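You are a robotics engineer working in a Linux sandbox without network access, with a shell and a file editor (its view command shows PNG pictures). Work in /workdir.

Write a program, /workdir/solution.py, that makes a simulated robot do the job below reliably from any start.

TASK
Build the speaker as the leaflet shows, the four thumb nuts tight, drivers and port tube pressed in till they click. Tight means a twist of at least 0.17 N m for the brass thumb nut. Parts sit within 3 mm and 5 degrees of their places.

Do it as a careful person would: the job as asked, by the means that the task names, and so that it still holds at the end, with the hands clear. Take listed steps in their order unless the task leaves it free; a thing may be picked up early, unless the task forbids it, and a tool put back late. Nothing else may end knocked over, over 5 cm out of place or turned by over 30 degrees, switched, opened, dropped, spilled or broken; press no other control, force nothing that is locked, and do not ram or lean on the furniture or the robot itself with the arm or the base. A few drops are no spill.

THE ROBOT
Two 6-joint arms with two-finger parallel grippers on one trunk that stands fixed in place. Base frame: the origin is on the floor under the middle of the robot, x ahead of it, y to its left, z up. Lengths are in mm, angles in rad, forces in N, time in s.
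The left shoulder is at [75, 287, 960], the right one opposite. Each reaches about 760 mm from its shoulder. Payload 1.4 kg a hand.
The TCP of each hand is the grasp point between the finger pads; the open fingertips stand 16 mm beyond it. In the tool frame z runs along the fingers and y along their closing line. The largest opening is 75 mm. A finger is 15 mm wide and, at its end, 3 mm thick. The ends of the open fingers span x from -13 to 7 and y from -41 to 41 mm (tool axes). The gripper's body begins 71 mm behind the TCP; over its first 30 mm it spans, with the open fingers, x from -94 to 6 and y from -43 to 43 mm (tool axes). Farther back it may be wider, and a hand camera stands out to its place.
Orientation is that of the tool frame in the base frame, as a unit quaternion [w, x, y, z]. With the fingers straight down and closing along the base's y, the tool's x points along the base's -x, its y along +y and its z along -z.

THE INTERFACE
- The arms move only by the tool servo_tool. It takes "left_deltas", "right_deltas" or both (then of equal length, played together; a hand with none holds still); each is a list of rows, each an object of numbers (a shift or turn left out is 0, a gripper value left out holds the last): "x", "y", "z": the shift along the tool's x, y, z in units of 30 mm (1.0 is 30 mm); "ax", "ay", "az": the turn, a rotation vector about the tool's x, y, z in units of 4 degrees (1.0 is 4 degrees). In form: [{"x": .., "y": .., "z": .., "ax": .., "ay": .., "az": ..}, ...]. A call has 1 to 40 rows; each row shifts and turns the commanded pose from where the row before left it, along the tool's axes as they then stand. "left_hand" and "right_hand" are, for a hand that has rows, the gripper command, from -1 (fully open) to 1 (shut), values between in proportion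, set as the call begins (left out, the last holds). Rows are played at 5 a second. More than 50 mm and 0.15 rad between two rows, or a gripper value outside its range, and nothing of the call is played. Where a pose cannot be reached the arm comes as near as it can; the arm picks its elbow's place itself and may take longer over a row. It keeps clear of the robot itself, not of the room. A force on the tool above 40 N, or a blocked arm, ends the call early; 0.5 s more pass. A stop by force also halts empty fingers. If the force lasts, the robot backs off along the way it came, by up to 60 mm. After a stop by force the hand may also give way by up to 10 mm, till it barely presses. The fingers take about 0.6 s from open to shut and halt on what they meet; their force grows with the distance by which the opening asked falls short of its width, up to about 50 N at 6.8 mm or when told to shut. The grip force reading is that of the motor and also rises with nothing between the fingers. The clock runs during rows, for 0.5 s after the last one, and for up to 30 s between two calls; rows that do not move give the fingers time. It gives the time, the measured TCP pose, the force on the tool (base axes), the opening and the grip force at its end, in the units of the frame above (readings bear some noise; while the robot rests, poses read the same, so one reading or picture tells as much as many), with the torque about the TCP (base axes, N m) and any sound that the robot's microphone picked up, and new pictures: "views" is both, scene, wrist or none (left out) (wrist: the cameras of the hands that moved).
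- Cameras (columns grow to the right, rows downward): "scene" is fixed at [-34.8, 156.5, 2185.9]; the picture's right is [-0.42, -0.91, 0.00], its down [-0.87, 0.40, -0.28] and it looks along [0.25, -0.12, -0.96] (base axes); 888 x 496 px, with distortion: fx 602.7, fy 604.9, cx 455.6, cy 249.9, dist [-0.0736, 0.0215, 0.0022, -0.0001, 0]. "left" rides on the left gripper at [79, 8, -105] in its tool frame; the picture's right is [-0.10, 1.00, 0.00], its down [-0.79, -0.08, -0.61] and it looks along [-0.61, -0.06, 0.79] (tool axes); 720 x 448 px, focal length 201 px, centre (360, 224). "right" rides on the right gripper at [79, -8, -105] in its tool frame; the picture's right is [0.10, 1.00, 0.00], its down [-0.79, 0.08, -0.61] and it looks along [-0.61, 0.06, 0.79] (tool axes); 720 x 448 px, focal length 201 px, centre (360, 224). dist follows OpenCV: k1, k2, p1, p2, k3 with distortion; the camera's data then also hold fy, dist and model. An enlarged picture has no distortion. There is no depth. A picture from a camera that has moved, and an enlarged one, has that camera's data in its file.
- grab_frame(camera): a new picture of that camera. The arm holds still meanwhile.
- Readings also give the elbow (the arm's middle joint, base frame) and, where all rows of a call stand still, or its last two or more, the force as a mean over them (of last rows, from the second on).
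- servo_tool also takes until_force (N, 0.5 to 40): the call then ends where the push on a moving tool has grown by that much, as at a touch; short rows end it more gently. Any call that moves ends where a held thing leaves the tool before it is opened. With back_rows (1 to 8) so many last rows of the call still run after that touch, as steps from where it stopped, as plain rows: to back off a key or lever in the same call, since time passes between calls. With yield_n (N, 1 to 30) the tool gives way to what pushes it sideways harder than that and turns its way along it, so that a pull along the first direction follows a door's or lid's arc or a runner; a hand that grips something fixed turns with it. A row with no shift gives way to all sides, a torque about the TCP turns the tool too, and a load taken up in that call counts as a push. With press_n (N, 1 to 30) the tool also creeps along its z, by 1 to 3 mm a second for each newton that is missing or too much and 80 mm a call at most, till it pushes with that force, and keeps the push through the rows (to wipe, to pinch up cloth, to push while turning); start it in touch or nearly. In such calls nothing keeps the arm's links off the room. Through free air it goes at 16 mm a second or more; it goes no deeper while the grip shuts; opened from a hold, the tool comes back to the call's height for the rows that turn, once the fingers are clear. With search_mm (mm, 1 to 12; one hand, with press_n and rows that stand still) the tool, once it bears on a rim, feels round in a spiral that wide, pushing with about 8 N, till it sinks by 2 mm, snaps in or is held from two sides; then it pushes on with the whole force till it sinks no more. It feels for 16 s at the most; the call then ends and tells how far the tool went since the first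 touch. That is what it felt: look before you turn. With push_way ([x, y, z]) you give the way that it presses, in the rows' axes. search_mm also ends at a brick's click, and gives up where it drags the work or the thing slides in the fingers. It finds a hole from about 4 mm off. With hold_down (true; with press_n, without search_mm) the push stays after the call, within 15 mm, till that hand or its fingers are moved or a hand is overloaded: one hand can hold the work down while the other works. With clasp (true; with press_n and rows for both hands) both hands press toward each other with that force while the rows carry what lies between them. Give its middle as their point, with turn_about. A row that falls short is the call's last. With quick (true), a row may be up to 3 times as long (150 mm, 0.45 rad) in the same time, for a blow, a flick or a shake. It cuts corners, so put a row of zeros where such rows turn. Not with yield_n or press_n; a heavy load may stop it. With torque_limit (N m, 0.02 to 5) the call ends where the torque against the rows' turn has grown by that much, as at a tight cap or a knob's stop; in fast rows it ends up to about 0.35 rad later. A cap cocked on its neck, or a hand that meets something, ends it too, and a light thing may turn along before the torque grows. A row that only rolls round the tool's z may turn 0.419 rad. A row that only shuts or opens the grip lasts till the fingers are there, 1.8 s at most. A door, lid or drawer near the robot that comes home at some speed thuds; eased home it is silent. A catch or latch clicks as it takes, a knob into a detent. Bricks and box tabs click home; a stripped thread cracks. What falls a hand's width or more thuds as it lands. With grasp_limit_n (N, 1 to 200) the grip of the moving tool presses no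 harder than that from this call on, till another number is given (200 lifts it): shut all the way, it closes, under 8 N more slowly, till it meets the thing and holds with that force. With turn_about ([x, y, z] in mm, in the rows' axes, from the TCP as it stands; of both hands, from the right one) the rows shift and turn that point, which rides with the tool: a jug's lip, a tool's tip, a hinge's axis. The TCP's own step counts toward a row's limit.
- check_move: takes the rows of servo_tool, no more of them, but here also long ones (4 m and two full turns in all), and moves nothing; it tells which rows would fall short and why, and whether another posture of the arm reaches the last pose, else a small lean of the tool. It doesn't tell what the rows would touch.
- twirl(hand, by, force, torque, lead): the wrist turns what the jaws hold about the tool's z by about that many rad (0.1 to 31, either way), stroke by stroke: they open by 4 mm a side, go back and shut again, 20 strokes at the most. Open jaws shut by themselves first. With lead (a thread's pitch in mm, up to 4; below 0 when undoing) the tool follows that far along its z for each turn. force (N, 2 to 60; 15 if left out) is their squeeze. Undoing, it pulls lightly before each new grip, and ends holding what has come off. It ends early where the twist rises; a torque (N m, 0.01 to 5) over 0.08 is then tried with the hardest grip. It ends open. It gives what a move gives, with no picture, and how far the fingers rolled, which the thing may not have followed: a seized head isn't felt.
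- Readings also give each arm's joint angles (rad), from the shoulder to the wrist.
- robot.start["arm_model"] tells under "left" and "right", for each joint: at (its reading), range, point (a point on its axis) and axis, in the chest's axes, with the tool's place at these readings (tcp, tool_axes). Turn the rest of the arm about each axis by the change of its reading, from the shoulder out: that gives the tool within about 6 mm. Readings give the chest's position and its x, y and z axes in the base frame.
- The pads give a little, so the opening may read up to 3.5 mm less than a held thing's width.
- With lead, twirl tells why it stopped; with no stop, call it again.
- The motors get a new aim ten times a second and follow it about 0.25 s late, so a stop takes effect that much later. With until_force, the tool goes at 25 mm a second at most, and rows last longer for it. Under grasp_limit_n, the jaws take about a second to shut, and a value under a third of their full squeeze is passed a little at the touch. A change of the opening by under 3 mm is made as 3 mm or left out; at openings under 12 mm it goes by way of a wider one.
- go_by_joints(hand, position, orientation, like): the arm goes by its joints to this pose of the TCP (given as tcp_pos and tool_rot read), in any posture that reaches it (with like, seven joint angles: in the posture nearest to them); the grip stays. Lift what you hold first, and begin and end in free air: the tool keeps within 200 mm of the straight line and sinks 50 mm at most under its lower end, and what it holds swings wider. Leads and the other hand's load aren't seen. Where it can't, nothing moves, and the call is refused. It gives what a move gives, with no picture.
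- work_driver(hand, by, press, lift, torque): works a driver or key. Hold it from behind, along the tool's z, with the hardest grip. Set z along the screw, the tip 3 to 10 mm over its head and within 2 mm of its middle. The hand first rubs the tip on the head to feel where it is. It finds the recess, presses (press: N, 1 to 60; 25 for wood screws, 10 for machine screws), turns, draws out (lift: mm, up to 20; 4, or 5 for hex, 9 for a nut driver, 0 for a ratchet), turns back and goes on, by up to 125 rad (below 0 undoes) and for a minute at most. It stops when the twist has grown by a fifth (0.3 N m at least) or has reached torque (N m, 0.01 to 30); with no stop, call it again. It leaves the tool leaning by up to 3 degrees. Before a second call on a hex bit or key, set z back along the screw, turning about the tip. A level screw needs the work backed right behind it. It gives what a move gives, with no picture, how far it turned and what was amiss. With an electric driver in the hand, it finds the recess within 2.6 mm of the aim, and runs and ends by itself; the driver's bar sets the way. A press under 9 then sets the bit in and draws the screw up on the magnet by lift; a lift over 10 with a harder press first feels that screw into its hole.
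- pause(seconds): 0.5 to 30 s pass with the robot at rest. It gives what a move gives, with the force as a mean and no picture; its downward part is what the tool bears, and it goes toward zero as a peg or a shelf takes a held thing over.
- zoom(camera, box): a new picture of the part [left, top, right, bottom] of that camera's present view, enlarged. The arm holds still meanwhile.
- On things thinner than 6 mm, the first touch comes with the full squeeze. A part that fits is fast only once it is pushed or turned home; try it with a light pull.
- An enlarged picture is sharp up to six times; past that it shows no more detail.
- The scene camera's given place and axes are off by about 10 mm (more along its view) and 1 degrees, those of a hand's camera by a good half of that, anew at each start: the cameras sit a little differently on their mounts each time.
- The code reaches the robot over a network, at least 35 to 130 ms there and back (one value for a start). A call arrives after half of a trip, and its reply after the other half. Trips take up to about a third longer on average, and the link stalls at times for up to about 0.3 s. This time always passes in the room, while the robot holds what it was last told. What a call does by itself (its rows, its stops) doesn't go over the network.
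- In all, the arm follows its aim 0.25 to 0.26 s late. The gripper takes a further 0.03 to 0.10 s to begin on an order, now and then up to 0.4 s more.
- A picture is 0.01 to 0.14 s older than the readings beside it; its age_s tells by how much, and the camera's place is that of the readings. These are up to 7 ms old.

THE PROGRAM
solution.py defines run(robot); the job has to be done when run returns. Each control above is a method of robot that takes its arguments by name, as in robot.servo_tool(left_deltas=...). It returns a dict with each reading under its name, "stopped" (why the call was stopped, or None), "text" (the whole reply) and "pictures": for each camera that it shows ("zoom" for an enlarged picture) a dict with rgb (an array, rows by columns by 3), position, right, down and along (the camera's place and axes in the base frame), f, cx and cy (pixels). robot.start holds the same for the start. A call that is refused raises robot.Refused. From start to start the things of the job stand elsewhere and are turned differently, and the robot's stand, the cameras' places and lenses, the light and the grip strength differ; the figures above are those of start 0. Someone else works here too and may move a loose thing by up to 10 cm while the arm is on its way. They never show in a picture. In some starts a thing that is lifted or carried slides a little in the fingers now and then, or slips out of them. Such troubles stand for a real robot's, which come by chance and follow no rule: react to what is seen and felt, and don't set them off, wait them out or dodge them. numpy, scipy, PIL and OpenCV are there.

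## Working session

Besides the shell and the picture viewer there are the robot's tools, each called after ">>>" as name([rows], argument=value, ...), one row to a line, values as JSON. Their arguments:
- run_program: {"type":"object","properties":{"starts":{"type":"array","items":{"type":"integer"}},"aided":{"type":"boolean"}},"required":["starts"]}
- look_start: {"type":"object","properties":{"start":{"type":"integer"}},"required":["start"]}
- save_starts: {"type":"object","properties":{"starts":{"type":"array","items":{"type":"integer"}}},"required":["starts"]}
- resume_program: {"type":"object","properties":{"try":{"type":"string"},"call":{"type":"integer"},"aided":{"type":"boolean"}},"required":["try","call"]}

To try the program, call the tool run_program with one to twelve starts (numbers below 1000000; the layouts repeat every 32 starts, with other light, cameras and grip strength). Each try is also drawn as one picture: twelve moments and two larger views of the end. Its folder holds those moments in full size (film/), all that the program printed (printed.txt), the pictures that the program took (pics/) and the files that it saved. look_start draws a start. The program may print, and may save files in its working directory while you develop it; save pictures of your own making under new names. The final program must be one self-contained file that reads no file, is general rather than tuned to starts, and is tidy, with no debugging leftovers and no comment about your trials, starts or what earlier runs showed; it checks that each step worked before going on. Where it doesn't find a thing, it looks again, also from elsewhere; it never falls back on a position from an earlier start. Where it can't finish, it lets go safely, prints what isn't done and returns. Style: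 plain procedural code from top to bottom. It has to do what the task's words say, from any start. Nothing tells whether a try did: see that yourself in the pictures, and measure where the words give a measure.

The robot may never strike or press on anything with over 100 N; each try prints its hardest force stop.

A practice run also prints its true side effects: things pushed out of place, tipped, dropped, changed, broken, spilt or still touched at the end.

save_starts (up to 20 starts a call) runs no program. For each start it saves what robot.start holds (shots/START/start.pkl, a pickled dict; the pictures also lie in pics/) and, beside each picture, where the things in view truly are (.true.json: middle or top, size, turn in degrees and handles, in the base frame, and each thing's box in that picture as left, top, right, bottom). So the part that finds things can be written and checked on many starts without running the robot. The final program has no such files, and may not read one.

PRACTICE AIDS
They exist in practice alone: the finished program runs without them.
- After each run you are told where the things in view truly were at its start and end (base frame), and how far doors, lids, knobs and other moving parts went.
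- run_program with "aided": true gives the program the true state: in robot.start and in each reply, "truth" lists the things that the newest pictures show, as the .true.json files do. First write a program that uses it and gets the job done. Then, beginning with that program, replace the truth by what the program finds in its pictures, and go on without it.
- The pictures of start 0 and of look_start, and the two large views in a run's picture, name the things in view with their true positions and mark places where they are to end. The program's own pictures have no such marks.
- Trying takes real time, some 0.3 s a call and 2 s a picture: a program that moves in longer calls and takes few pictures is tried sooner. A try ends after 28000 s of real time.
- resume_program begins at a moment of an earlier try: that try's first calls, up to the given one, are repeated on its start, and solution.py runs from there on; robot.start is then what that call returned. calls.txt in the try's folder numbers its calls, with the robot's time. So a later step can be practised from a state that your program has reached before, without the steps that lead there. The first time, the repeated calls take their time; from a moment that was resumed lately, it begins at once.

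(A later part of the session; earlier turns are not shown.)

```bash
cd /workdir; cat dev/nt.sh; dev/nt.sh 047_start234 0 330 200 | head -150
```

```text
#!/bin/bash
# nt.sh RUN FROM TO : notes in a range of calls, without routine speaker fits
awk -v a=$2 -v b=$3 '{n=substr($2,2)+0; if(n>=a && n<=b) print}' /workdir/runs/$1/note.txt | grep -v -E "refit (cabinet|baffle) 0.[6789].*\[-?[01]\.. -?[01]\.. -?[01]\..\|" | cut -d' ' -f2- | sed 's/  */ /g' | cut -c1-${4:-170}
#0 LOOK ROUND left 0
#15 LOOK ROUND right 0
#32 parts board (382.4 198.1 746.0 y2.3 t0.0) 
#32 parts board (405.5 -403.3 746.0 y1.2 t0.0) 
#32 cabinet (388.5 -92.2 794.5 y14.4 t0.0) placed
#32 baffle (469.3 201.5 768.0 y-87.7 t0.0) 
#32 leaflet (705.9 -76.9 870.3 y7.6 t2.8) 
#32 window brace (349.1 281.1 782.9 y92.4 t0.4) 
#32 crossover (344.6 186.9 768.5 y49.9 t9.2) 
#32 damping pad (258.1 213.5 768.3 y85.4 t0.7) 
#32 damping pad (263.4 90.9 767.5 y93.3 t0.8) 
#32 thumb nut (554.2 -221.2 746.2 y0.4 t3.2) 
#32 thumb nut (417.8 -402.4 754.9 y1.1 t3.4) 
#32 thumb nut (300.7 -528.6 755.5 y5.2 t3.0) 
#32 thumb nut (344.4 -225.0 746.8 y-3.8 t3.7) 
#32 woofer (516.1 -340.7 768.6 y15.1 t3.0) 
#32 woofer (423.4 -495.6 766.7 y-4.7 t1.3) 
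#32 tweeter (298.7 -309.9 759.9 y-7.2 t5.4) 
#32 port tube (297.1 -389.2 765.1 y35.0 t85.2) 
#32 CHECKPOINT cabinet real 142 cpu 20
#34 TAKE cabinet (396.3 -90.2 825.0 y14.4 t0.0) right span 19 (386.6 -45.7 813.0 y-165.6 t7.0) merit 0.92 final (402.3 -98.3 825.0 y-75.0 t0.0)
#40 taken F [ 0.3 0. -9.2] T [0.33 0.03 0.01] w 18.8 g 54.6 
#40 SET DOWN (402.3 -98.3 825.0 y-75.0 t0.0)
#43 let go F [1.4 0.3 1. ] T [-0.07 0.31 0.09] w 18.8 g 54.6 
#47 refit cabinet 0.72 n318 [2.5 -0.9 -0.6|-0.1 0.1 -0.0]
#47 CHECKPOINT cabinet real 172 cpu 23
#49 CHECKPOINT fill crossover real 178 cpu 24
#51 TAKE crossover (344.8 185.0 756.8 y49.9 t9.2) left span 24 (341.6 186.2 785.1 y-127.7 t15.9) merit 0.52 final (393.1 -55.8 757.5 y-75.0 t0.0)
#55 refit crossover 0.84 n163 [-1.8 0.6 -1.0|-0.1 0.2 0.0]
#58 taken F [ 2.7 -2. -2. ] T [ 0.01 -0.04 0.05] w 22.7 g 55.2 
#61 refit crossover 0.73 n113 [-0.3 0.2 0.4|0.7 -0.0 0.1]
#63 off [-0.8 -1.7 18.7|0.2 -0.2 0.1] F [ 0. -1. 0.] w 22.7
#64 off [0.2 -0.4 17.3|-0.0 -0.2 0.1] F [-0. -0. 0.] w 22.7
#64 PECK
#65 off [-1.5 -0.8 5.9|-0.1 0.3 0.1] F [-1. -1. -0.] w 22.7
#66 off [-1.1 -0.8 0.8|-0.1 0.3 0.1] F [-0. 0. 2.] w 22.7
#66 let go F [-0.3 0.1 2.4] T [-0.01 -0.1 0.03] w 22.7 g 55.3 
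#71 refit crossover 0.73 n119 [0.2 -0.1 0.1|-0.0 0.0 0.4]
#71 refit crossover 0.71 n117 [-0.0 0.5 0.9|-0.2 -0.3 0.1]
#71 CHECKPOINT fill damping pad real 215 cpu 26
#73 TAKE damping pad (263.4 90.9 767.5 y93.3 t0.8) left span 54 (263.1 92.1 795.4 y93.2 t6.5) merit 0.38 final (381.0 -10.5 779.1 y-75.2 t0.0)
#76 refit damping pad 0.76 n138 [-0.1 0.5 0.4|0.8 0.8 -0.8]
#79 taken F [ 1.1 -2.3 -1.4] T [-0.03 -0.05 0.04] w 53.8 g 7.0 
#82 refit damping pad 0.68 n94 [-0.7 1.9 -0.5|-0.5 0.1 -0.0]
#84 off [1.1 0.4 17.6|-0.1 -0.3 -0.2] F [ 0. -1. 0.] w 53.8
#85 off [-0.3 0.9 14.1|0.1 0.1 -0.1] F [-0. -1. 0.] w 53.8
#85 PECK
#86 off [0.8 0.8 10.2|0.2 0.0 -0.1] F [ 1. -1. 4.] w 53.8
#88 off [-0.8 1.0 12.7|-0.0 0.3 0.0] F [-0. 1. 0.] w 53.8
#89 off [0.1 0.2 13.8|-0.1 -0.2 -0.0] F [ 0. -1. 0.] w 53.8
#89 PECK
#90 off [0.7 -1.1 9.9|0.1 -0.4 -0.1] F [ 1. -2. 5.] w 53.8
#92 off [0.3 -0.5 12.2|0.0 -0.1 0.0] F [ 0. -0. 0.] w 53.8
#92 PECK
#93 off [-0.2 -1.1 4.5|0.0 -0.1 -0.0] F [-0. 0. 0.] w 53.8
#94 off [-0.2 -1.8 2.1|-0.1 0.1 -0.0] F [-3. 3. 1.] w 53.8
#94 let go F [-3.1 2.9 0.6] T [ 0. 0. -0.01] w 53.8 g 6.8 
#99 refit damping pad 0.76 n112 [0.9 -1.1 0.1|0.1 0.0 0.1]
#99 refit damping pad 0.78 n115 [0.9 -0.8 0.0|1.5 0.5 0.1]
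#99 CHECKPOINT fill damping pad real 264 cpu 27
#101 TAKE damping pad (258.1 213.5 768.3 y85.4 t0.7) left span 30 (245.9 214.5 795.3 y175.4 t7.7) merit 0.43 stop (267.3 -53.3 760.0 y150.0 t0.0)
#104 refit damping pad 0.73 n129 [-2.1 1.9 0.0|0.2 -0.7 0.2]
#107 taken F [ 0.2 -0.7 -1. ] T [0.02 0. 0.01] w 29.7 g 11.1 
#107 SET DOWN (267.3 -53.3 760.0 y150.0 t0.0)
#109 refit damping pad 0.55 n63 [0.7 1.2 0.2|-1.7 0.7 0.6]
#111 let go F [-1. 3.1 2.8] T [-0.06 0.07 -0.04] w 29.7 g 11.4 
#115 CHECKPOINT fill damping pad real 302 cpu 32
#117 TAKE damping pad (267.9 -52.7 760.6 y149.8 t1.5) right span 30 (260.0 -66.8 787.1 y-120.3 t8.5) merit 0.98 final (419.7 -148.9 779.1 y-75.1 t0.0)
#121 refit damping pad 0.71 n127 [-1.7 -1.0 -1.5|-2.0 0.8 0.2]
#124 taken F [-0.2 0.1 -1.7] T [ 0.06 -0.03 -0.05] w 29.7 g 10.7 
#126 refit cabinet 0.90 n402 [-2.1 0.1 -0.7|-0.1 0.1 -0.2]
#127 refit damping pad 0.62 n74 [-0.7 -0.2 0.5|0.8 -1.9 -0.1]
#129 off [3.8 2.3 13.2|0.1 -0.1 -0.5] F [0. 0. 1.] w 29.7
#130 off [1.1 0.6 14.0|0.1 0.1 -0.1] F [ 0. -1. 1.] w 29.7
#131 off [0.4 0.0 13.5|-0.2 0.0 -0.0] F [-0. -1. 0.] w 29.7
#131 PECK
#132 off [0.1 0.2 3.0|-0.1 0.0 -0.0] F [-1. -0. -0.] w 29.7
#133 off [0.1 0.1 2.9|-0.1 0.0 -0.0] F [ 0. -1. 0.] w 29.7
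#133 let go F [ 0.3 -0.9 0.1] T [0. 0.03 0.01] w 29.7 g 9.5 
#138 refit damping pad 0.67 n100 [-0.0 -0.7 -0.1|0.0 0.0 -0.0]
#138 refit damping pad 0.68 n101 [0.3 -0.6 -0.3|1.1 -3.7 0.0]
#138 CHECKPOINT fill window brace real 339 cpu 33
#140 TAKE window brace (349.1 281.1 782.9 y92.4 t0.4) left span 9 (348.9 286.1 817.7 y-87.6 t13.6) merit 0.62 final (404.1 -98.0 789.0 y-165.1 t0.0)
#144 refit window brace 0.87 n155 [-1.6 -1.6 -1.0|0.4 -0.1 -0.2]
#147 taken F [ 3.1 0. -1.1] T [ 0.01 -0.04 0.05] w 8.4 g 54.6 
#150 refit cabinet 0.77 n372 [1.0 -2.1 0.1|0.1 0.3 0.1]
#151 refit window brace 0.76 n100 [-2.3 -0.5 -1.2|0.5 0.1 0.3]
#153 off [-0.1 -0.6 77.4|0.3 -0.3 0.0] F [ 0. -1. -0.] w 8.4
#153 PECK
#154 off [-0.5 0.6 66.1|0.4 -0.7 -0.0] F [ 0. -0. 0.] w 8.4
#155 off [1.3 -0.3 65.6|0.5 -0.9 -0.4] F [-5. 8. -0.] w 8.4
#157 off [0.8 0.8 78.0|0.2 -0.4 0.3] F [ 2. -6. 1.] w 8.4
#158 off [-1.3 -0.4 70.1|0.1 0.3 0.1] F [-0. -1. -1.] w 8.4
#159 off [0.6 0.0 74.7|0.0 -0.2 -0.1] F [ 1. -2. 1.] w 8.4
#159 PECK
#160 off [1.1 0.6 65.6|0.2 -0.6 0.0] F [ 1. -0. 2.] w 8.4
#161 off [1.3 0.6 65.6|0.2 -0.5 -0.3] F [-2. 3. -0.] w 8.4
#163 off [-1.2 0.9 73.6|-0.1 0.4 -0.3] F [ 1. -3. 1.] w 8.4
#164 off [0.9 0.6 74.8|0.2 -0.1 0.2] F [ 2. -2. -0.] w 8.4
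#165 off [-1.3 -0.3 72.4|-0.2 0.1 0.2] F [ 1. -2. -0.] w 8.4
#166 off [-0.5 -0.4 73.1|-0.1 -0.0 0.1] F [ 2. -2. 1.] w 8.4
#166 PECK
#167 off [-0.2 0.1 65.7|0.2 -0.5 0.0] F [ 1. -2. 5.] w 8.4
#168 off [1.6 0.2 65.9|0.4 -0.8 -0.6] F [-0. 0. -0.] w 8.4
#170 off [1.7 -0.2 75.5|0.1 -0.3 -0.1] F [ 0. -2. 0.] w 8.4
#171 off [0.3 0.2 73.6|0.1 0.2 -0.1] F [ 2. -3. 0.] w 8.4
#171 PECK
#172 off [-0.8 0.9 65.8|0.2 -0.1 -0.2] F [ 1. -3. 2.] w 8.4
#173 off [0.4 0.9 65.9|0.3 -0.7 -0.5] F [-1. 2. -1.] w 8.4
#175 refit window brace 0.75 n99 [0.4 0.1 0.6|-0.1 -0.7 -0.1]
#177 off [-0.6 1.2 74.0|0.2 0.2 0.1] F [-1. 0. -1.] w 8.4
#178 off [0.6 0.5 73.4|0.0 -0.2 0.0] F [ 0. -1. 0.] w 8.4
#179 off [0.2 -0.0 73.1|-0.2 -0.0 -0.3] F [ 1. -2. 0.] w 8.4
#179 PECK
#180 off [0.7 -1.4 69.9|0.2 -0.6 -0.4] F [ 1. -2. 4.] w 8.4
#181 off [1.8 -0.9 69.8|0.5 -1.0 -0.2] F [-1. 3. 0.] w 8.4
#183 off [-0.4 -0.6 74.5|0.2 -0.1 0.2] F [ 2. -2. 0.] w 8.4
#183 PECK
#184 off [-1.0 1.1 66.7|0.2 -0.5 0.1] F [-1. 2. 0.] w 8.4
#185 off [-0.6 2.0 66.6|0.4 -0.4 -0.4] F [-2. 2. 1.] w 8.4
#187 off [-0.2 0.4 75.7|-0.1 0.1 0.2] F [-1. 1. -0.] w 8.4
#187 PECK
#188 off [-1.3 -0.8 70.0|0.0 -0.2 0.0] F [ 3. -6. 5.] w 8.4
#189 off [-0.9 -0.8 70.1|0.5 -0.7 -0.6] F [-3. 4. 0.] w 8.4
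#191 off [0.3 -0.9 71.7|-0.1 -0.1 -0.3] F [ 1. -2. 0.] w 8.4
#192 off [1.4 0.6 75.9|-0.1 0.0 0.2] F [ 1. -3. -0.] w 8.4
#193 off [-1.4 0.9 72.5|-0.0 0.2 -0.1] F [ 1. -2. -0.] w 8.4
#194 off [-0.2 0.6 75.6|-0.1 -0.0 -0.2] F [ 1. -2. -0.] w 8.4
#194 PECK
#195 off [0.1 0.7 66.8|0.2 -0.7 -0.2] F [ 1. -3. 1.] w 8.4
#196 off [0.2 0.4 66.3|0.8 -0.7 -0.1] F [-1. 4. 0.] w 8.4
#198 refit window brace 0.77 n91 [-0.0 -0.1 -0.0|0.4 0.1 -0.1]
#200 off [-0.5 0.9 73.3|0.3 -0.2 0.3] F [ 1. -3. -1.] w 8.4
#201 off [0.9 0.0 76.8|-0.1 -0.0 0.1] F [-0. 1. 0.] w 8.4
#202 off [-0.4 -1.5 71.6|-0.2 0.1 -0.0] F [ 1. -3. -0.] w 8.4
#203 off [0.7 -0.8 74.5|-0.0 -0.3 -0.1] F [-3. 6. -1.] w 8.4
#203 PECK
#204 off [-0.4 -1.8 69.5|0.1 -0.8 -0.0] F [ 0. -3. 3.] w 8.4
#205 off [1.0 -2.1 69.3|0.4 -0.6 -0.6] F [-4. 8. 1.] w 8.4
#207 off [-0.7 -0.1 73.7|0.1 0.2 0.2] F [ 0. -0. -1.] w 8.4
#208 off [-0.2 -1.1 73.1|-0.0 0.1 -0.2] F [ 1. -2. 0.] w 8.4
#209 off [0.7 0.8 75.3|0.1 -0.3 0.0] F [ 3. -4. 2.] w 8.4
#209 PECK
#210 off [-0.9 2.8 65.8|0.9 -0.2 -0.1] F [-4. 6. 0.] w 8.4
#211 off [0.7 2.5 66.4|0.7 -0.9 -0.4] F [-2. 3. -1.] w 8.4
#213 off [-0.7 1.3 72.4|0.0 0.2 0.2] F [ 1. -2. 0.] w 8.4
#214 off [-0.1 0.6 73.6|-0.0 0.0 0.2] F [ 1. -2. -0.] w 8.4
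#214 PECK
#215 off [0.2 -1.2 69.8|0.1 -0.6 -0.3] F [ 1. -2. 2.] w 8.4
#216 off [0.3 -0.4 69.8|0.5 -0.7 -0.5] F [-3. 3. 2.] w 8.4
```

```bash
cd /workdir; dev/nt.sh 047_start234 216 560 200 | grep -v -E " off \[|PECK" | head -120; python3 dev/sumry.py 047 | grep 234
```

```text
#223 refit window brace 0.75 n100 [-0.1 0.1 -0.0|-0.1 0.1 0.2]
#243 refit window brace 0.78 n91 [-0.4 -0.1 -0.5|-0.5 0.5 0.1]
#265 refit window brace 0.73 n96 [0.2 -0.0 0.3|0.5 -0.2 0.0]
#291 PRINT the window brace does not go in; trying again
#291 GET CLEAR F [-1.9 2.8 -0.6] T [-0.02 -0.04 -0.04] w 8.4 g 54.6 
#293 SET DOWN (347.6 279.5 781.9 y92.4 t0.3)
#296 refit window brace 0.86 n115 [-0.1 0.1 0.0|0.9 0.4 -0.2]
#298 let go F [-2.2 2.3 13.2] T [0.39 0.24 0. ] w 8.4 g 55.3 
#302 LOOK AGAIN
#303 CHECKPOINT fill window brace real 650 cpu 36
#305 TAKE window brace (347.0 279.7 779.5 y91.9 t2.2) left span 9 (348.5 274.6 814.2 y91.4 t14.3) merit 0.51 final (405.4 -99.9 789.0 y-164.9 t0.0)
#309 refit window brace 0.40 n66 [11.7 0.8 -1.6|-1.6 1.3 -4.3]
#311 PRINT the window brace was missed; trying again
#311 GET CLEAR F [0.3 0.7 0.2] T [-0.02 0.04 -0.01] w 0.0 g 38.2 
#311 FORGET window brace (336.6 287.7 781.9 y-88.7 t0.2)
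#314 LOOK AGAIN
#315 CHECKPOINT fill window brace real 662 cpu 37
#318 CHANGED window brace [] TRUE ['382 274 774 y-90 t82'] cab ['399 -101 794 y-76 t0'] (403.9 -94.1 794.5 y0.0 t0.0)
#318 INSPECT window brace (336.6 287.7 782.0 y0.0 t0.0)
#324 refit window brace 0.37 n82 [6.1 0.2 -1.2|-0.4 -0.1 0.1]
#324 refit window brace 0.56 n98 [-7.7 5.4 3.1|-1.6 0.5 0.5]
#324 refit window brace 0.33 n73 [-0.7 -5.9 0.0|-0.2 0.1 -1.7]
#324 refit window brace 0.70 n122 [0.2 0.1 0.3|0.6 0.6 0.1]
#324 inspected True (369.7 282.3 763.0 y-87.5 t53.6) up 0.59 TRUE ['382 274 774 y-90 t82']
#326 TAKE window brace (369.7 282.3 763.0 y-87.5 t53.6) left span 24 (359.5 310.5 785.5 y-178.4 t14.0) merit 0.26 stop (267.3 -8.3 774.0 y140.0 t0.0)
#328 refit window brace 0.55 n126 [0.2 2.7 1.0|-0.1 0.7 -0.3]
#329 refit window brace 0.44 n100 [-1.1 2.3 1.0|-1.6 0.7 -0.5]
#329 FORGET window brace (369.7 282.3 763.0 y-87.5 t53.6)
#329 PRINT the window brace is not where it was; trying again
#329 GET CLEAR F [-0.5 -0.2 0. ] T [-0.03 0.03 0.01] w 37.0 g 0.1 
#331 LOOK AGAIN
#332 CHECKPOINT fill window brace real 691 cpu 44
#334 CHANGED window brace ['(242.0 304.0 782.0 y0.0 t0.0)', '(338.0 316.0 782.0 y0.0 t0.0)', '(374.0 -132.0 789.0 y0.0 t0.0)', '(474.0 -200.0 789.0 y0.0 t0.0)'] TRUE ['381 274 769 y-88 t95'] cab ['406
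#334 INSPECT window brace (242.0 304.0 782.0 y0.0 t0.0)
#340 refit window brace 0.38 n84 [1.0 7.3 0.2|-1.1 -3.0 2.2]
#340 refit window brace 0.33 n70 [2.9 -1.8 -1.7|1.4 -1.0 0.6]
#340 refit window brace 0.39 n88 [0.1 -1.2 -0.8|0.7 -0.6 0.1]
#340 refit window brace 0.38 n86 [0.8 -1.1 -2.4|1.6 -0.1 0.6]
#340 inspected False (242.0 304.0 782.0 y0.0 t0.0) up 1.00 TRUE ['381 274 769 y-88 t95']
#340 INSPECT window brace (338.0 316.0 782.0 y0.0 t0.0)
#346 refit window brace 0.28 n46 [-5.1 -7.9 -3.7|0.0 -0.6 1.7]
#346 refit window brace 0.28 n40 [-3.4 -6.1 -2.7|0.9 0.0 -0.1]
#346 refit window brace 0.30 n43 [-3.8 -7.0 -2.2|0.8 -0.0 -0.5]
#346 refit window brace 0.39 n60 [-0.5 1.6 0.4|-0.2 -0.3 0.5]
#346 inspected True (355.4 292.4 749.6 y93.3 t50.6) up -0.64 TRUE ['381 274 769 y-88 t95']
#348 TAKE window brace (355.4 292.4 749.6 y93.3 t50.6) left span 24 (345.8 321.8 770.8 y-176.7 t10.6) merit 0.29 stop (267.3 -8.3 774.0 y140.0 t0.0)
#351 refit window brace 0.44 n93 [8.0 2.4 0.8|0.9 -0.4 -0.5]
#351 FORGET window brace (355.4 292.4 749.6 y93.3 t50.6)
#351 PRINT the window brace is not where it was; trying again
#351 GET CLEAR F [-0.6 -0.3 -0.1] T [-0.01 0.01 0. ] w 37.2 g 0.1 
#354 LOOK AGAIN
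#355 CHECKPOINT fill window brace real 726 cpu 56
#357 CHANGED window brace ['(206.0 424.0 774.0 y0.0 t0.0)'] TRUE ['381 274 769 y-88 t95'] cab ['406 -86 794 y-83 t0'] (403.9 -94.1 794.5 y0.0 t0.0)
#357 INSPECT window brace (206.0 424.0 774.0 y0.0 t0.0)
#363 refit window brace 0.29 n65 [-3.3 -3.1 1.5|-0.1 -1.7 -0.8]
#363 refit window brace 0.25 n38 [-3.7 -8.5 0.9|0.4 -0.2 -0.8]
#363 refit window brace 0.16 n18 [-0.2 -0.0 -0.1|-0.0 -0.3 0.3]
#363 refit window brace 0.36 n64 [0.1 0.0 -1.4|-0.1 0.2 -0.1]
#363 inspected False (206.0 424.0 774.0 y0.0 t0.0) up 1.00 TRUE ['381 274 769 y-88 t95']
#363 INSPECT window brace (355.4 292.4 782.0 y0.0 t0.0)
#369 refit window brace 0.29 n50 [-3.0 -8.6 0.9|-0.1 -0.1 -0.2]
#369 refit window brace 0.88 n185 [-1.3 -0.6 -1.0|0.7 0.2 0.0]
#369 refit window brace 0.88 n185 [-0.4 -1.0 -0.4|0.5 0.4 0.2]
#369 refit window brace 0.88 n185 [-0.0 -0.0 0.1|-0.1 0.1 0.1]
#369 inspected True (376.2 280.2 767.7 y93.3 t85.3) up -0.08 TRUE ['381 274 769 y-88 t95']
#371 TAKE window brace (376.2 280.2 767.7 y93.3 t85.3) left span 24 (356.0 308.9 780.9 y-177.5 t45.3) merit 0.15 stop (267.3 -8.3 774.0 y140.0 t0.0)
#373 refit baffle 0.87 n366 [-3.4 0.1 -3.3|0.3 0.3 0.7]
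#374 refit window brace 0.89 n150 [-1.8 0.5 -1.3|-0.9 0.9 -0.4]
#377 taken F [ 0.2 -0.8 -2. ] T [ 0.02 -0.01 0.03] w 21.3 g 55.6 
#377 SET DOWN (267.3 -8.3 774.0 y140.0 t0.0)
#379 refit window brace 0.55 n71 [-1.3 -0.8 4.2|-3.6 -1.1 0.1]
#379 refit window brace 0.75 n98 [-1.1 -0.7 7.0|-3.6 -1.0 -0.3]
#381 let go F [-0.6 1.7 4.4] T [ 0.14 0.09 -0.01] w 21.3 g 54.5 
#385 CHECKPOINT fill window brace real 781 cpu 71
#387 INSPECT window brace (267.0 -7.1 773.1 y0.0 t0.0)
#393 refit window brace 0.88 n200 [3.6 -2.9 1.5|-0.2 0.1 -0.0]
#393 refit window brace 0.89 n201 [2.2 -0.3 0.0|0.5 0.2 0.2]
#393 refit window brace 0.88 n200 [0.6 -1.3 0.6|0.4 0.2 0.1]
#393 refit window brace 0.88 n200 [-0.0 0.0 -0.0|-0.0 0.0 0.0]
#393 inspected True (270.0 -8.7 774.0 y141.1 t0.2) up 1.00 TRUE ['268 -15 774 y-40 t180']
#393 TAKE window brace (270.0 -8.7 774.0 y141.1 t0.2) right span 9 (271.6 -9.9 808.9 y141.1 t6.9) merit 0.97 final (405.4 -99.9 789.0 y15.1 t0.0)
#397 refit window brace 0.92 n164 [-1.1 -1.5 0.1|-0.0 -0.2 0.1]
#400 taken F [ 0.2 0.6 -1.4] T [0.01 0.01 0.03] w 8.4 g 55.4 
#402 refit cabinet 0.11 n53 [4.2 0.4 0.1|-0.1 -0.1 0.8]
#403 PRINT the speaker is not where it was; trying again
#403 GET CLEAR F [-2.1 -0.3 -0.5] T [ 0.01 -0.01 0.02] w 8.4 g 54.8 
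#405 SET DOWN (268.9 -10.2 774.1 y-38.8 t0.1)
#407 refit window brace 0.90 n111 [-0.0 -0.2 0.3|-0.4 0.4 -0.0]
#409 let go F [0.6 0.2 2. ] T [-0.07 -0.03 -0.01] w 8.4 g 55.0 
#413 LOOK AGAIN
#414 LOOK ROUND right 30
#426 CHECKPOINT fill window brace real 862 cpu 78
#428 INSPECT window brace (268.8 -7.7 774.5 y0.0 t0.0)
#434 refit window brace 0.88 n198 [1.5 -1.6 -0.2|0.2 0.6 -0.2]
#434 refit window brace 0.88 n198 [0.4 -0.5 1.7|2.5 2.8 -0.4]
#434 refit window brace 0.88 n198 [1.7 -0.2 -0.4|-0.1 0.2 -0.4]
#434 refit window brace 0.88 n198 [0.0 -0.0 -0.0|0.0 0.0 -0.0]
#434 inspected True (270.3 -9.3 774.3 y-39.0 t0.5) up 1.00 TRUE ['269 -12 774 y-40 t180']
#434 TAKE window brace (270.3 -9.3 774.3 y-39.0 t0.5) right span 9 (270.0 -8.9 809.0 y-39.1 t14.5) merit 0.86 final (410.3 -83.4 789.0 y7.8 t0.0)
#437 refit window brace 0.90 n160 [-1.2 0.9 -0.3|0.1 -0.2 0.3]
#440 taken F [-1.5 -0.6 -1.9] T [ 0.03 0.02 -0.04] w 8.4 g 55.3 
#444 refit window brace 0.69 n82 [-0.6 -0.0 0.7|0.3 -0.3 0.2]
#449 let go F [-0.5 0.4 4.8] T [ 0. -0.14 -0.02] w 8.4 g 55.3 
#454 refit window brace 0.77 n100 [0.8 -0.4 0.1|0.1 -0.2 0.2]
#454 refit window brace 0.83 n98 [2.2 -0.2 -1.5|0.2 -1.3 -0.2]
#454 CHECKPOINT fill baffle real 915 cpu 84
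#456 TAKE baffle (465.9 201.6 770.7 y-87.0 t0.4) left span 17 (460.3 201.8 774.8 y-177.2 t27.7) merit 0.45 final (410.7 -86.2 837.0 y-82.4 t0.0)
#459 refit baffle 0.89 n369 [3.3 1.9 2.2|-0.4 -0.4 -0.6]
#463 taken F [-0.1 0.7 -2.6] T [ 0.05 -0.04 -0.02] w 20.2 g 55.3 
#471 let go F [0. 0.3 0.6] T [0.28 0.24 0. ] w 20.2 g 55.1 
#475 CHECKPOINT fill thumb nut real 945 cpu 85
#477 TAKE thumb nut (554.6 -221.1 753.7 y0.4 t3.2) right span 23.9 (554.6 -222.6 760.6 y75.1 t6.8) merit 0.74 final (467.6 -203.5 857.5 y-97.1 t0.0)
#481 refit thumb nut 0.81 n72 [-0.2 1.7 -1.6|-0.9 -0.9 -0.1]
#484 taken F [-0.4 -0.3 -3.1] T [ 0.04 -0.02 0.03] w 22.7 g 55.0 
#486 refit baffle 0.89 n176 [-0.3 3.6 0.5|-0.1 0.0 0.1]
#487 refit thumb nut 0.75 n45 [-0.0 -0.4 -0.4|0.3 0.0 0.0]
#492 FELT [0.4 -0.1 -0.9|0.0 0.0 0.0]
#498 let go F [ 0.2 -0.6 2.7] T [-0.01 0.07 0.02] w 22.7 g 55.3 
#503 refit thumb nut 0.69 n61 [-0.3 -0.3 -0.0|0.0 -0.0 -0.0]
#503 refit thumb nut 0.81 n71 [-0.3 -1.3 -2.8|-0.9 0.2 1.1]
047_start234: CAr CRl. PAl... PAl> PAr. BRl.24 <#291 window brace does not go in> L BRl <#311 window brace was missed> (#311 lost BR) LC+ BRl> (#329 lost BR) <#329 window brace is not where it was> LC-+ BRl> (#351 lost BR) <#351 window brace is not where it was> LC-+ BRl>+ BRr <#403 speaker is not where it was> LR+ BRr. BAl. NUr... NUr.... NUr.8 NUr.7 T T T T WOr.P WOr.P TWr.P TUr> TUr> TUr.P <#951 The speaker is built.> 2060s
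```

```bash
cd /workdir; cat src/j_building.py
```

```text
# ---------------------------------------------------------------- the steps of the leaflet

ASIDES = np.mgrid[-5:5:41j, -5:5:41j].reshape(2, -1).T
ATTEMPTS = 24
STUD_TOUCH, NUT_SEAT, PITCH = 5.9, 27.0, 1.0
SNUG, TIGHT = 0.25, 0.42
PRESS_OPENINGS = {WOOFER: 47, TWEETER: 30, TUBE: 26}
GIVE = np.array([0.7, 0.7, 0.7, 4.0, 4.0, 4.0])  # degrees per N m


def over(place, height):
    """The tool's pose that holds the part that high over its place in the cabinet."""
    return cell.cabinet.pose @ shift(z=height) @ place @ inv(cell.in_hand)


def off_place(hand, place):
    """How far the middle of the held part is from its place, along the cabinet's axes."""
    centre = cell.held.kind.middle
    return apply(inv(cell.cabinet.pose) @ tool(hand) @ cell.in_hand, centre) - apply(place, centre)


def line_up(hand, place, height, within):
    for more in np.arange(5) * 0.2:
        settle(hand, over(place, height))
        if np.hypot(*off_place(hand, place)[:2]) < within + more:
            break


def look_and_line_up(hand, step, place):
    if not check_hold(hand) or not fits_between(hand, over(place, step.rests), cell.span, -6):
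        raise Trouble(f'the {step.kind.name} has slid in the hand')
    settle(hand, over(place, step.engages[0] + 4))
    check_speaker(hand)


def sink(hand, step, place):
    """Push a part that has engaged on down to where it rests. Tells whether it got there."""
    for extra in (0, 4, 8):
        push(hand, over(place, (step.rests or -3) - extra), pace=6)
        if off_place(hand, place)[2] < step.rests + np.clip((step.engages[1] - step.rests) / 3, 2.4, 5):
            return True
        check_hold(hand)
    return False


def feel_stud(hand, step, place):
    """Touch a stud's top with the rim of the nut's hub. Gives the place, corrected along the line of sight by the height that was felt."""
    pose = inv(cell.cabinet.pose) @ tool(hand)
    aside = shift(*4.5 * unit(pose[:2, 1])) @ place
    line_up(hand, aside, step.engages[0] + 5, 1.5)
    push(hand, over(aside, step.engages[0] - 9), pace=2.5)
    error = off_place(hand, place)[2] - STUD_TOUCH
    push(hand, over(aside, step.engages[0] + 9), pace=12, rest=0)
    ray = place[:3, 3] - apply(pose, cell.mounts[hand][:3, 3])
    slope = unit(ray[:2]) * min(np.hypot(*ray[:2]) / -ray[2], 0.85)
    return shift(*-error * slope, error) @ place if abs(error) < 4.5 else place


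def enter(hand, step, place):
    """Lower the held part gently where it is likeliest to go in, and so on, until it sinks to where it rests."""
    top, bottom = step.engages
    chance = (1 + (ASIDES ** 2).sum(1) / 8) ** -2.5
    for peck in range(24):
        aside = shift(*ASIDES[chance.argmax()])
        if peck % 4 == 0:
            look_and_line_up(hand, step, aside @ place)
            goal = feel_stud(hand, step, place) if step.kind is NUT else place
        aim = aside @ goal
        if peck % 4 or step.kind is NUT or np.hypot(*off_place(hand, aim)[:2]) > step.within:
            line_up(hand, aim, top + 4, step.within)
        above = off_place(hand, goal)
        push(hand, over(aim, bottom - step.lead), pace=2.5)
        if step.wiggle and off_place(hand, goal)[2] > bottom - 2.5:
            push(hand, *(over(aim @ spin('z', side * step.wiggle), bottom - step.lead) for side in (1, -1, 0)), pace=2)
        below = off_place(hand, goal)
        if below[2] < bottom - 2.5 and sink(hand, step, goal):
            return
        if not holding(hand):
            break
        for tried in (above, below):
            chance *= 1 - 0.55 * np.exp(-((ASIDES - tried[:2]) ** 2).sum(1) / step.within ** 2)
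        push(hand, over(aim, top + 8), pace=12, rest=0)
    raise Trouble(f'the {step.kind.name} does not go in')


def confirm(hand, thing, place, slack):
    """See that a part that was let go sits at its place."""
    thing.pose = cell.cabinet.pose @ place
    if thing.kind is not BAFFLE:
        check_speaker(hand)
        thing.pose = cell.cabinet.pose @ place
    view = look(hand, thing)
    seated = refit([view], thing, 3, [3, 3, 0.3, 0.3, 0.3, 3])
    found = refit([view], thing, 9, [6, 6, 4, 8, 8, 8])
    found = seated if seated.share > 0.8 * found.share else found
    if found.share < 0.4:
        forget(thing)
        raise Trouble(f'the {thing.kind.name} is not seen at its place')
    if np.any(np.greater(gap(found.pose, thing.pose), (slack, 5))):
        thing.pose, thing.inspected = found.pose, True
        raise Trouble(f'the {thing.kind.name} is off its place')
    thing.place = place


def fit_in(hand, step, place):
    """Bring the held part to its place in the speaker."""
    thing = cell.held
    clear = max(step.engages[0], -apply(place, thing.kind.points)[:, 2].min()) + 20
    travel(hand, over(place, clear))
    check_speaker(hand, 8)
    enter(hand, step, place)
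    let_go(hand, step.gape, 55 - min(place[2, 3], 0) / 2)
    confirm(hand, thing, place, step.slack)


def bring(step, place):
    """Move the best placed loose part one stage on toward a place. Tells whether it is there."""
    goal = cell.cabinet.pose @ shift(z=step.rests) @ place
    plans = []
    for thing in sorted(loose(step.kind), key=lambda thing: gap(thing.pose, goal)[0]):
        if fallen(step.kind) and not thing.inspected and not inspect(thing):
            forget(thing)
            return False
        plans.append((plan_move(thing, goal[None], step.gape), thing))
        if plans[-1][0].merit > 0.1:
            break
    plan, thing = max(plans, key=lambda entry: entry[0].merit)
    if plan.ease < 0.03 or plan.merit <= 0:
        plan = plan_rough(thing) or plan
    if plan.merit <= 0:
        forget(thing)
        raise Trouble(f'no way was found to bring a {step.kind.name} to its place')
    place = place @ inv(goal) @ plan.goal
    if not take(thing, plan, step.force):
        return False
    if plan.final:
        fit_in(plan.hand, step, place)
    else:
        set_down(plan.hand, plan.goal)
    cell.bad_grasps.pop()
    return plan.final


def bring_cabinet():
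    """Move the cabinet one stage on toward where the whole job is in reach. Tells whether it is there."""
    find_missing()
    plan = plan_cabinet()
    if plan is None or plan.merit <= 0:
        return True
    if take(cell.cabinet, plan):
        set_down(plan.hand, plan.goal)
        cell.bad_grasps.pop()
    return False


def come_to_nut(hand, nut, grasp):
    travel(hand, shift(z=25) @ nut.pose @ grasp, opening=NUT_OPENING)
    check_speaker(hand, 8)
    if refit([look(hand, nut)], nut, 4, [3, 3, 2, 1, 1, 1]).share < 0.4:
        forget(nut)
        raise Trouble('a thumb nut is gone from its stud')
    settle(hand, nut.pose @ grasp)


def run_down(hand, nut, arc):
    """Turn a nut stroke by stroke until it bites. Its thread also gives a jolt as it catches, which does not count."""
    come_to_nut(hand, nut, arc[0])
    for _ in range(int(8 * 48 / len(arc))):
        tools, to_go = nut.pose @ arc, nut.place[2, 3] - NUT_SEAT
        bites = push(hand, tools[0], *tools[::2], pace=32, opening=0, rest=0, quick=True, torque_limit=SNUG if to_go < 4.5 else 2.5 * SNUG)
        reached = gap(tools, tool(hand))[1].argmin()
        nut.place = shift(z=-min(reached / 48 * PITCH, to_go)) @ nut.place
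        nut.pose = cell.cabinet.pose @ nut.place
        if bites:
            break
        push(hand, tools[reached], *tools[reached:0:-3], tools[0], pace=48, opening=NUT_OPENING, rest=0, quick=True)
    grip(hand, NUT_OPENING)
    push(hand, shift(z=25) @ tool(hand), pace=12, rest=0)
    renew_aim(hand)


def tighten(nut):
    """Run a nut down, then turn it on in small steps, reading the twist at rest. Tells whether it is tight."""
    hand, arc = plan_arc(nut)
    run_down(hand, nut, arc)
    come_to_nut(hand, nut, arc[0])
    grip(hand, 0)
    for grasp in arc[1:9]:
        push(hand, nut.pose @ grasp, pace=10, rest=2)
        nut.done = cell.readings[hand + '_wrist_torque'][2] > TIGHT
        if nut.done:
            break
    grip(hand, NUT_OPENING)
    push(hand, shift(z=30) @ tool(hand), pace=12)
    found = refit([look(hand, nut)], nut, 4, [3, 3, 3, 1, 1, 1])
    nut.done &= (inv(cell.cabinet.pose) @ found.pose)[2, 3] < NUT_SEAT + 2.5
    return nut.done


def bear_down(hand, goal):
    """Press the fingertips down at this pose, harder and harder until something clicks. Each joint is led by as much as it gives way.
    Tells where along the closing line the load lay."""
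    heights = apply(links(joints_for(hand, goal) + np.vstack([np.eye(6), np.zeros(6)]))[-1], (0, 0, 16))[:, 2]
    levers = np.degrees(heights[6] - heights[:6]) / 1000
    settle(hand, shift(z=7) @ goal)
    for force in (3, *range(12, 46, 4)):
        servo(hand, aims_for(hand, [goal], GIVE * levers * force), 5.0)
        load, torque = cell.readings[hand + '_force'][2], cell.readings[hand + '_wrist_torque'] @ goal[:3, 0]
        if 'snap' in cell.sounds or load > 29 or gap(tool(hand), goal)[0] > 9:
            break
    push(hand, goal, shift(z=35) @ goal, pace=12)
    return -1000 * torque / max(load, 15)


def press_home(thing):
    """Press on a part's flange with both fingertips. Where only one bore on it, move over and press again. Tells whether it clicked."""
    opening = PRESS_OPENINGS[thing.kind]
    grasps = product(ROUND, spin('y', 180 - np.array([0, 5, 10, 15, 20, 30])), shift(z=-16))
    tools = thing.pose @ grasps
    hand, choice = best_of(shift(z=4) @ tools, opening, luck(tools) / (1 + ((tilt_of(tools) - 10) / 8) ** 2), thing)
    if hand is None:
        raise Trouble(f'the {thing.kind.name} is out of reach')
    travel(hand, shift(z=22) @ tools[choice], opening)
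    check_speaker(hand, 5)
    goal, cell.sounds = thing.pose @ grasps[choice], ''
    aside = bear_down(hand, goal)
    if 'snap' not in cell.sounds:
        cell.bad_grasps.append(goal)
        bear_down(hand, goal @ shift(y=aside / 6))
    thing.done = 'snap' in cell.sounds
    return thing.done


def part_at(step, place):
    return next((thing for thing in parts(step.kind) if thing.place is not None and np.abs(thing.place - place)[:2, 3].max() < 1), None)


def fill(step, place):
    """One attempt at getting a part to a place. Tells whether it is there."""
    find_missing()
    if not loose(step.kind):
        raise Defeat(f'a {step.kind.name} was not found')
    return bring(step, place)


def finish(step, place):
    """One attempt at making the part at a place fast. Tells whether it is."""
    thing = part_at(step, place)
    if thing is None:
        fill(step, place)
        return False
    return tighten(thing) if step.kind is NUT else press_home(thing)


def persist(attempt, *arguments):
    """Repeat an attempt until it works; after trouble, get clear and look round first."""
    upset = False
    for _ in range(ATTEMPTS):
        try:
            if upset:
                get_clear()
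                look_again()
                upset = False
            level_speaker()
            if attempt(*arguments):
                return
        except SETBACKS as trouble:
            print(f'{trouble}; trying again')
            upset = True
    raise Defeat(f'it did not work in {ATTEMPTS} attempts')


def build():
    persist(bring_cabinet)
    for step in STEPS.values():
        for place in step.places:
            persist(fill, step, place)
            if step.kind in PRESS_OPENINGS:
                persist(finish, step, place)
        if step.kind is NUT:
            for place in sorted(step.places, key=lambda place: (cell.cabinet.pose @ place)[1, 3]):
                persist(finish, step, place)


def not_done():
    """The leaflet's steps that are still open."""
    return [step.kind.name for step in STEPS.values() for place in step.places
            if not (thing := part_at(step, place)) or step.kind.symmetry is ROUND and not thing.done]


def run(robot):
    start_up(robot)
    try:
        survey()
        build()
    except (Defeat, *SETBACKS) as reason:
        print(f'Giving up: {reason}')
    for _ in range(3):
        try:
            get_clear()
            park(cell.active)
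            break
        except SETBACKS as trouble:
            print(trouble)
    print('Not done: ' + ', '.join(not_done()) if not_done() else 'The speaker is built.')
```

```bash
cd /workdir; cat src/i_handling.py
```

```text
# ---------------------------------------------------------------- looking closely, taking and setting down

def look(hand, thing, margin=8.0):
    """An enlarged picture of a thing and what lies round it."""
    lens = cell.lenses[hand]
    mount = true_mount(hand, cell.flaws[hand])
    if cell.held:
        cell.held.pose = tool(hand) @ cell.in_hand
    points = apply(thing.pose, np.vstack(thing.kind.solids))
    wide = SimpleNamespace(pose=tool(hand) @ mount, f=lens['f'], centre=np.array([lens['cx'], lens['cy']]))
    pixels = np.clip(to_pixels(wide, np.vstack([points + offset for offset in block(*[-margin, margin] * 2, 0, 0)])), 0, PICTURE)
    size = PICTURE * np.clip((np.ptp(pixels, axis=0) / PICTURE).max(), 1 / 6, 1)
    corner = np.clip((pixels.min(0) + pixels.max(0) - size) / 2, 0, PICTURE - size)
    view = snap(hand, (*corner, *(corner + size)))
    view.tool = view.pose @ inv(mount)
    if cell.held:
        cell.held.pose = view.tool @ cell.in_hand
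    return view


def check_speaker(hand, span=3):
    """Look at the speaker and correct the poses of all its parts."""
    mark = landmark()
    found = refit([look(hand, mark)], mark, span, [span, span, 1.5, 0.4, 0.4, span / 2])
    if found.share < 0.5:
        cell.speaker_known = find_speaker([snap(hand)])
        raise Trouble('the speaker is not where it was')
    put_speaker(found.pose)


def inspect(thing):
    """Look at a part from close by and from three sides, to see how it lies. Tells whether it is there."""
    kind, at, others, views = thing.kind, middle(thing), screens(thing), []
    tools = product(shift(*at), shift(z=[0, 90]), turns(24), spin('y', 180 - np.array([-10, 5, 20, 35, 48])), shift(z=-60 - kind.size))
    eyes = apply(tools, cell.mounts['left'][:3, 3] * (1, 0, 1))
    worth = 0.001 + np.array([unhidden(apply(thing.pose, kind.points[::9]), eye, others).mean() ** 2 for eye in eyes])
    worth /= np.linalg.norm(eyes - at, axis=1) ** 3
    for _ in range(3):
        hand, choice = best_of(tools, 60, worth)
        if hand is None:
            return False
        travel(hand, tools[choice], 60)
        views.append(look(hand, thing, 30))
        worth *= 1.01 - np.exp(-((eyes - eyes[choice]) ** 2).sum(1) / 130 ** 2)
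    seats = cell.cabinet.pose @ shift(z=STEPS[kind].rests) @ STEPS[kind].places
    guesses = [thing.pose, *(seat for seat in seats if np.linalg.norm(seat[:2, 3] - at[:2]) < 30)]
    guesses += [recognise([view], kind, shift(*at) @ spin('z', heading(thing.pose)), max(22, kind.size / 2), others).pose for view in views]
    trials = []
    for thing.pose in guesses:
        trials.append([refit([view], thing, 8, [4, 4, 3, 2, 2, 2]) for view in views])
    fits = max(trials, key=lambda fits: sum(map(evidence, fits)))
    best = max(fits, key=evidence).pose
    new = all(np.linalg.norm(middle(other) - apply(best, kind.middle)) > 0.7 * kind.size for other in parts(kind) if other is not thing)
    thing.inspected = new and np.median([found.share for found in fits]) > (0.62 if kind is BAFFLE else 0.45)
    thing.pose = best if thing.inspected else guesses[0]
    return thing.inspected


def follow_leads(kind, poses):
    """Inspect these poses until a part of this kind is found at one. Tells whether it was."""
    for pose in poses:
        thing = new_thing(kind, pose)
        try:
            if inspect(thing):
                return True
        finally:
            if not thing.inspected:
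                cell.things.remove(thing)
    return False


def find_again(kind):
    """Look for a missing part where the overview has changed and where it was last seen, then from more and more places."""
    last, views, tried = last_seen(kind), [], []
    near = last[:3, 3]
    if follow_leads(kind, changed_places(kind)[:2] + [level(last, support(near, screens())) @ kind.rests[0]] * fallen(kind)):
        return
    for hand, aside in rounds(near):
        views += look_round(hand, aside)
        leads = [pose for pose in find(views, kind, near, 500) if all(gap(pose, old)[0] > 15 for old in tried)][:3]
        if follow_leads(kind, leads):
            return
        tried += leads


def find_missing():
    """Look for the parts that are missing, then note how the table looks."""
    for kind in missing():
        find_again(kind)
    cell.overview = overview()


def check(hand, thing):
    """Look closely at a loose part and correct its pose. Tells whether enough of it was in sight."""
    view = look(hand, thing, 14)
    found = refit([view], thing, 12, [8, 8, 3, 6, 6, 8])
    if not thing.inspected:
        other = recognise([view], thing.kind, shift(*middle(thing)), 12, screens(thing))
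        found = other if other.share > found.share + 0.06 else found
    there = found.count > 0.5 * found.shown + 3
    if found.shown < (25 if there else 50):
        return False
    if not there:
        forget(thing)
        raise Trouble(f'the {thing.kind.name} is not where it was')
    upright = level(found.pose, support(found.pose[:3, 3]) + thing.kind.rests[0][2, 3])
    if np.all(np.less(gap(found.pose, upright), (6, 16))):
        other = fit([view], thing.kind, found.pose, upright, [8, 8, 1, 0.4, 0.4, 6], screens(thing))
        found = other if other.share > 0.75 * found.share else found
    thing.pose = found.pose
    return True


def holding(hand):
    return -5 < width(hand) - cell.span < 7 and cell.readings[hand + '_grasp_force'] > 2


def check_hold(hand):
    """Look at the held part and correct its pose in the hand. Tells whether it was seen there."""
    if not holding(hand):
        raise Trouble(f'the {cell.held.kind.name} is not in the hand')
    view = look(hand, cell.held, 12)
    found = refit([view], cell.held, 3, [2, 0.5, 2, 1.5, 3, 1.5], view.tool[:3, :3])
    if found.share < 0.55:
        slid = refit([view], cell.held, 9, [8, 0.8, 8, 2, 15, 2], view.tool[:3, :3])
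        found = slid if slid.share > found.share + 0.04 else found
    if found.share > 0.43:
        cell.held.pose, cell.in_hand = found.pose, inv(view.tool) @ found.pose
    return found.share > 0.43


def fits_between(hand, goal, opening, least, *left_out):
    """Whether the hand can still be at a pose that has changed since it was planned."""
    return leeway(hand, goal) > -2 and arm_room(hand, height_map(standing(*left_out), 1), goal[None], hand_points(opening))[0] > least


def take(thing, plan, force=200):
    """Pick a thing up. Tells whether it did, which it does not where things have moved since the plan was made."""
    hand = plan.hand
    grasp = plan.relabel @ plan.grasp
    planned = thing.pose @ grasp
    travel(hand, shift(z=HOVER) @ planned, opening=plan.opening)
    known = len(missing())
    take_stock([snap(hand)])
    if thing not in cell.things or len(missing()) > known:
        return False
    if thing is cell.cabinet:
        check_speaker(hand, 12)
    elif not check(hand, thing) and not thing.inspected:
        if not inspect(thing):
            forget(thing)
        return False
    goal = thing.pose @ grasp
    if np.any(np.greater(gap(goal, planned), (15, 15))):
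        return False
    cell.bad_grasps.append(goal)
    if not fits_between(hand, goal, plan.opening, plan.least - 6, thing):
        return False
    come_down(hand, goal, HOVER - 8, pace=9)
    if gap(tool(hand), goal)[0] > 6:
        raise Trouble(f'something is in the way at the {thing.kind.name}')
    grip(hand, 0, force)
    thing.pose = thing.pose @ plan.relabel
    cell.held, cell.span, cell.taken_from, cell.in_hand = thing, plan.span, thing.pose, inv(tool(hand)) @ thing.pose
    cell.in_hand[1, 3] = inv(plan.grasp)[1, 3]
    if not holding(hand):
        raise Trouble(f'the {thing.kind.name} was missed')
    push(hand, shift(z=HOVER) @ goal, pace=12)
    note_lag(hand)
    if not holding(hand):
        raise Trouble(f'the {thing.kind.name} has slipped out of the hand')
    return True


def let_go(hand, gape, rise, back=0.0):
    """Take the strain off the arm, part the jaws, draw them back and go up."""
    here = tool(hand)
    cell.lags[hand] *= 0
    push(hand, here)
    thing, cell.held = cell.held, None
    thing.pose, thing.inspected = here @ cell.in_hand, False
    grip(hand, min(cell.span + gape, 75))
    push(hand, *(shift(z=[0, 8, rise]) @ here @ shift(z=-back)), pace=12)


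def set_down(hand, pose):
    """Put the held thing on the table or a board."""
    thing = cell.held
    travel(hand, shift(z=25) @ pose @ inv(cell.in_hand))
    if thing is not cell.cabinet:
        check_hold(hand)
    push(hand, shift(z=6) @ pose @ inv(cell.in_hand))
    cell.lags[hand] *= 0
    push(hand, shift(z=-3) @ pose @ inv(cell.in_hand), pace=3)
    let_go(hand, 10, HOVER - 10, 15)
    if thing is cell.cabinet:
        put_speaker(pose)
        check_speaker(hand, 15)
    else:
        found = recognise([look(hand, thing, 25)], thing.kind, level(shift(*middle(thing)) @ spin('z', heading(pose)), TABLE), 14, screens(thing))
        thing.pose = found.pose if found.share > 0.5 else thing.pose


def get_clear():
    """After trouble: put down what is still held, free the fingers and go up."""
    hand = cell.active
    if cell.held and holding(hand):
        push(hand, shift(z=HOVER + 25) @ tool(hand), pace=10)
        renew_aim(hand)
        return set_down(hand, plan_stop(hand))
    if cell.held and cell.held.kind is CABINET:
        put_speaker(level(tool(hand) @ cell.in_hand, RIM))
        cell.speaker_known = False
    elif cell.held:
        cell.held.pose = tool(hand) @ cell.in_hand
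        forget(cell.held)
    cell.held = None
    cell.lags[hand] *= 0
    if cell.readings[hand + '_grasp_force'] > 2:
        grip(hand, min(width(hand) + 10, 75))
    push(hand, shift(z=max(900 - tool(hand)[2, 3], 10)) @ tool(hand), pace=12)
    renew_aim(hand)
```

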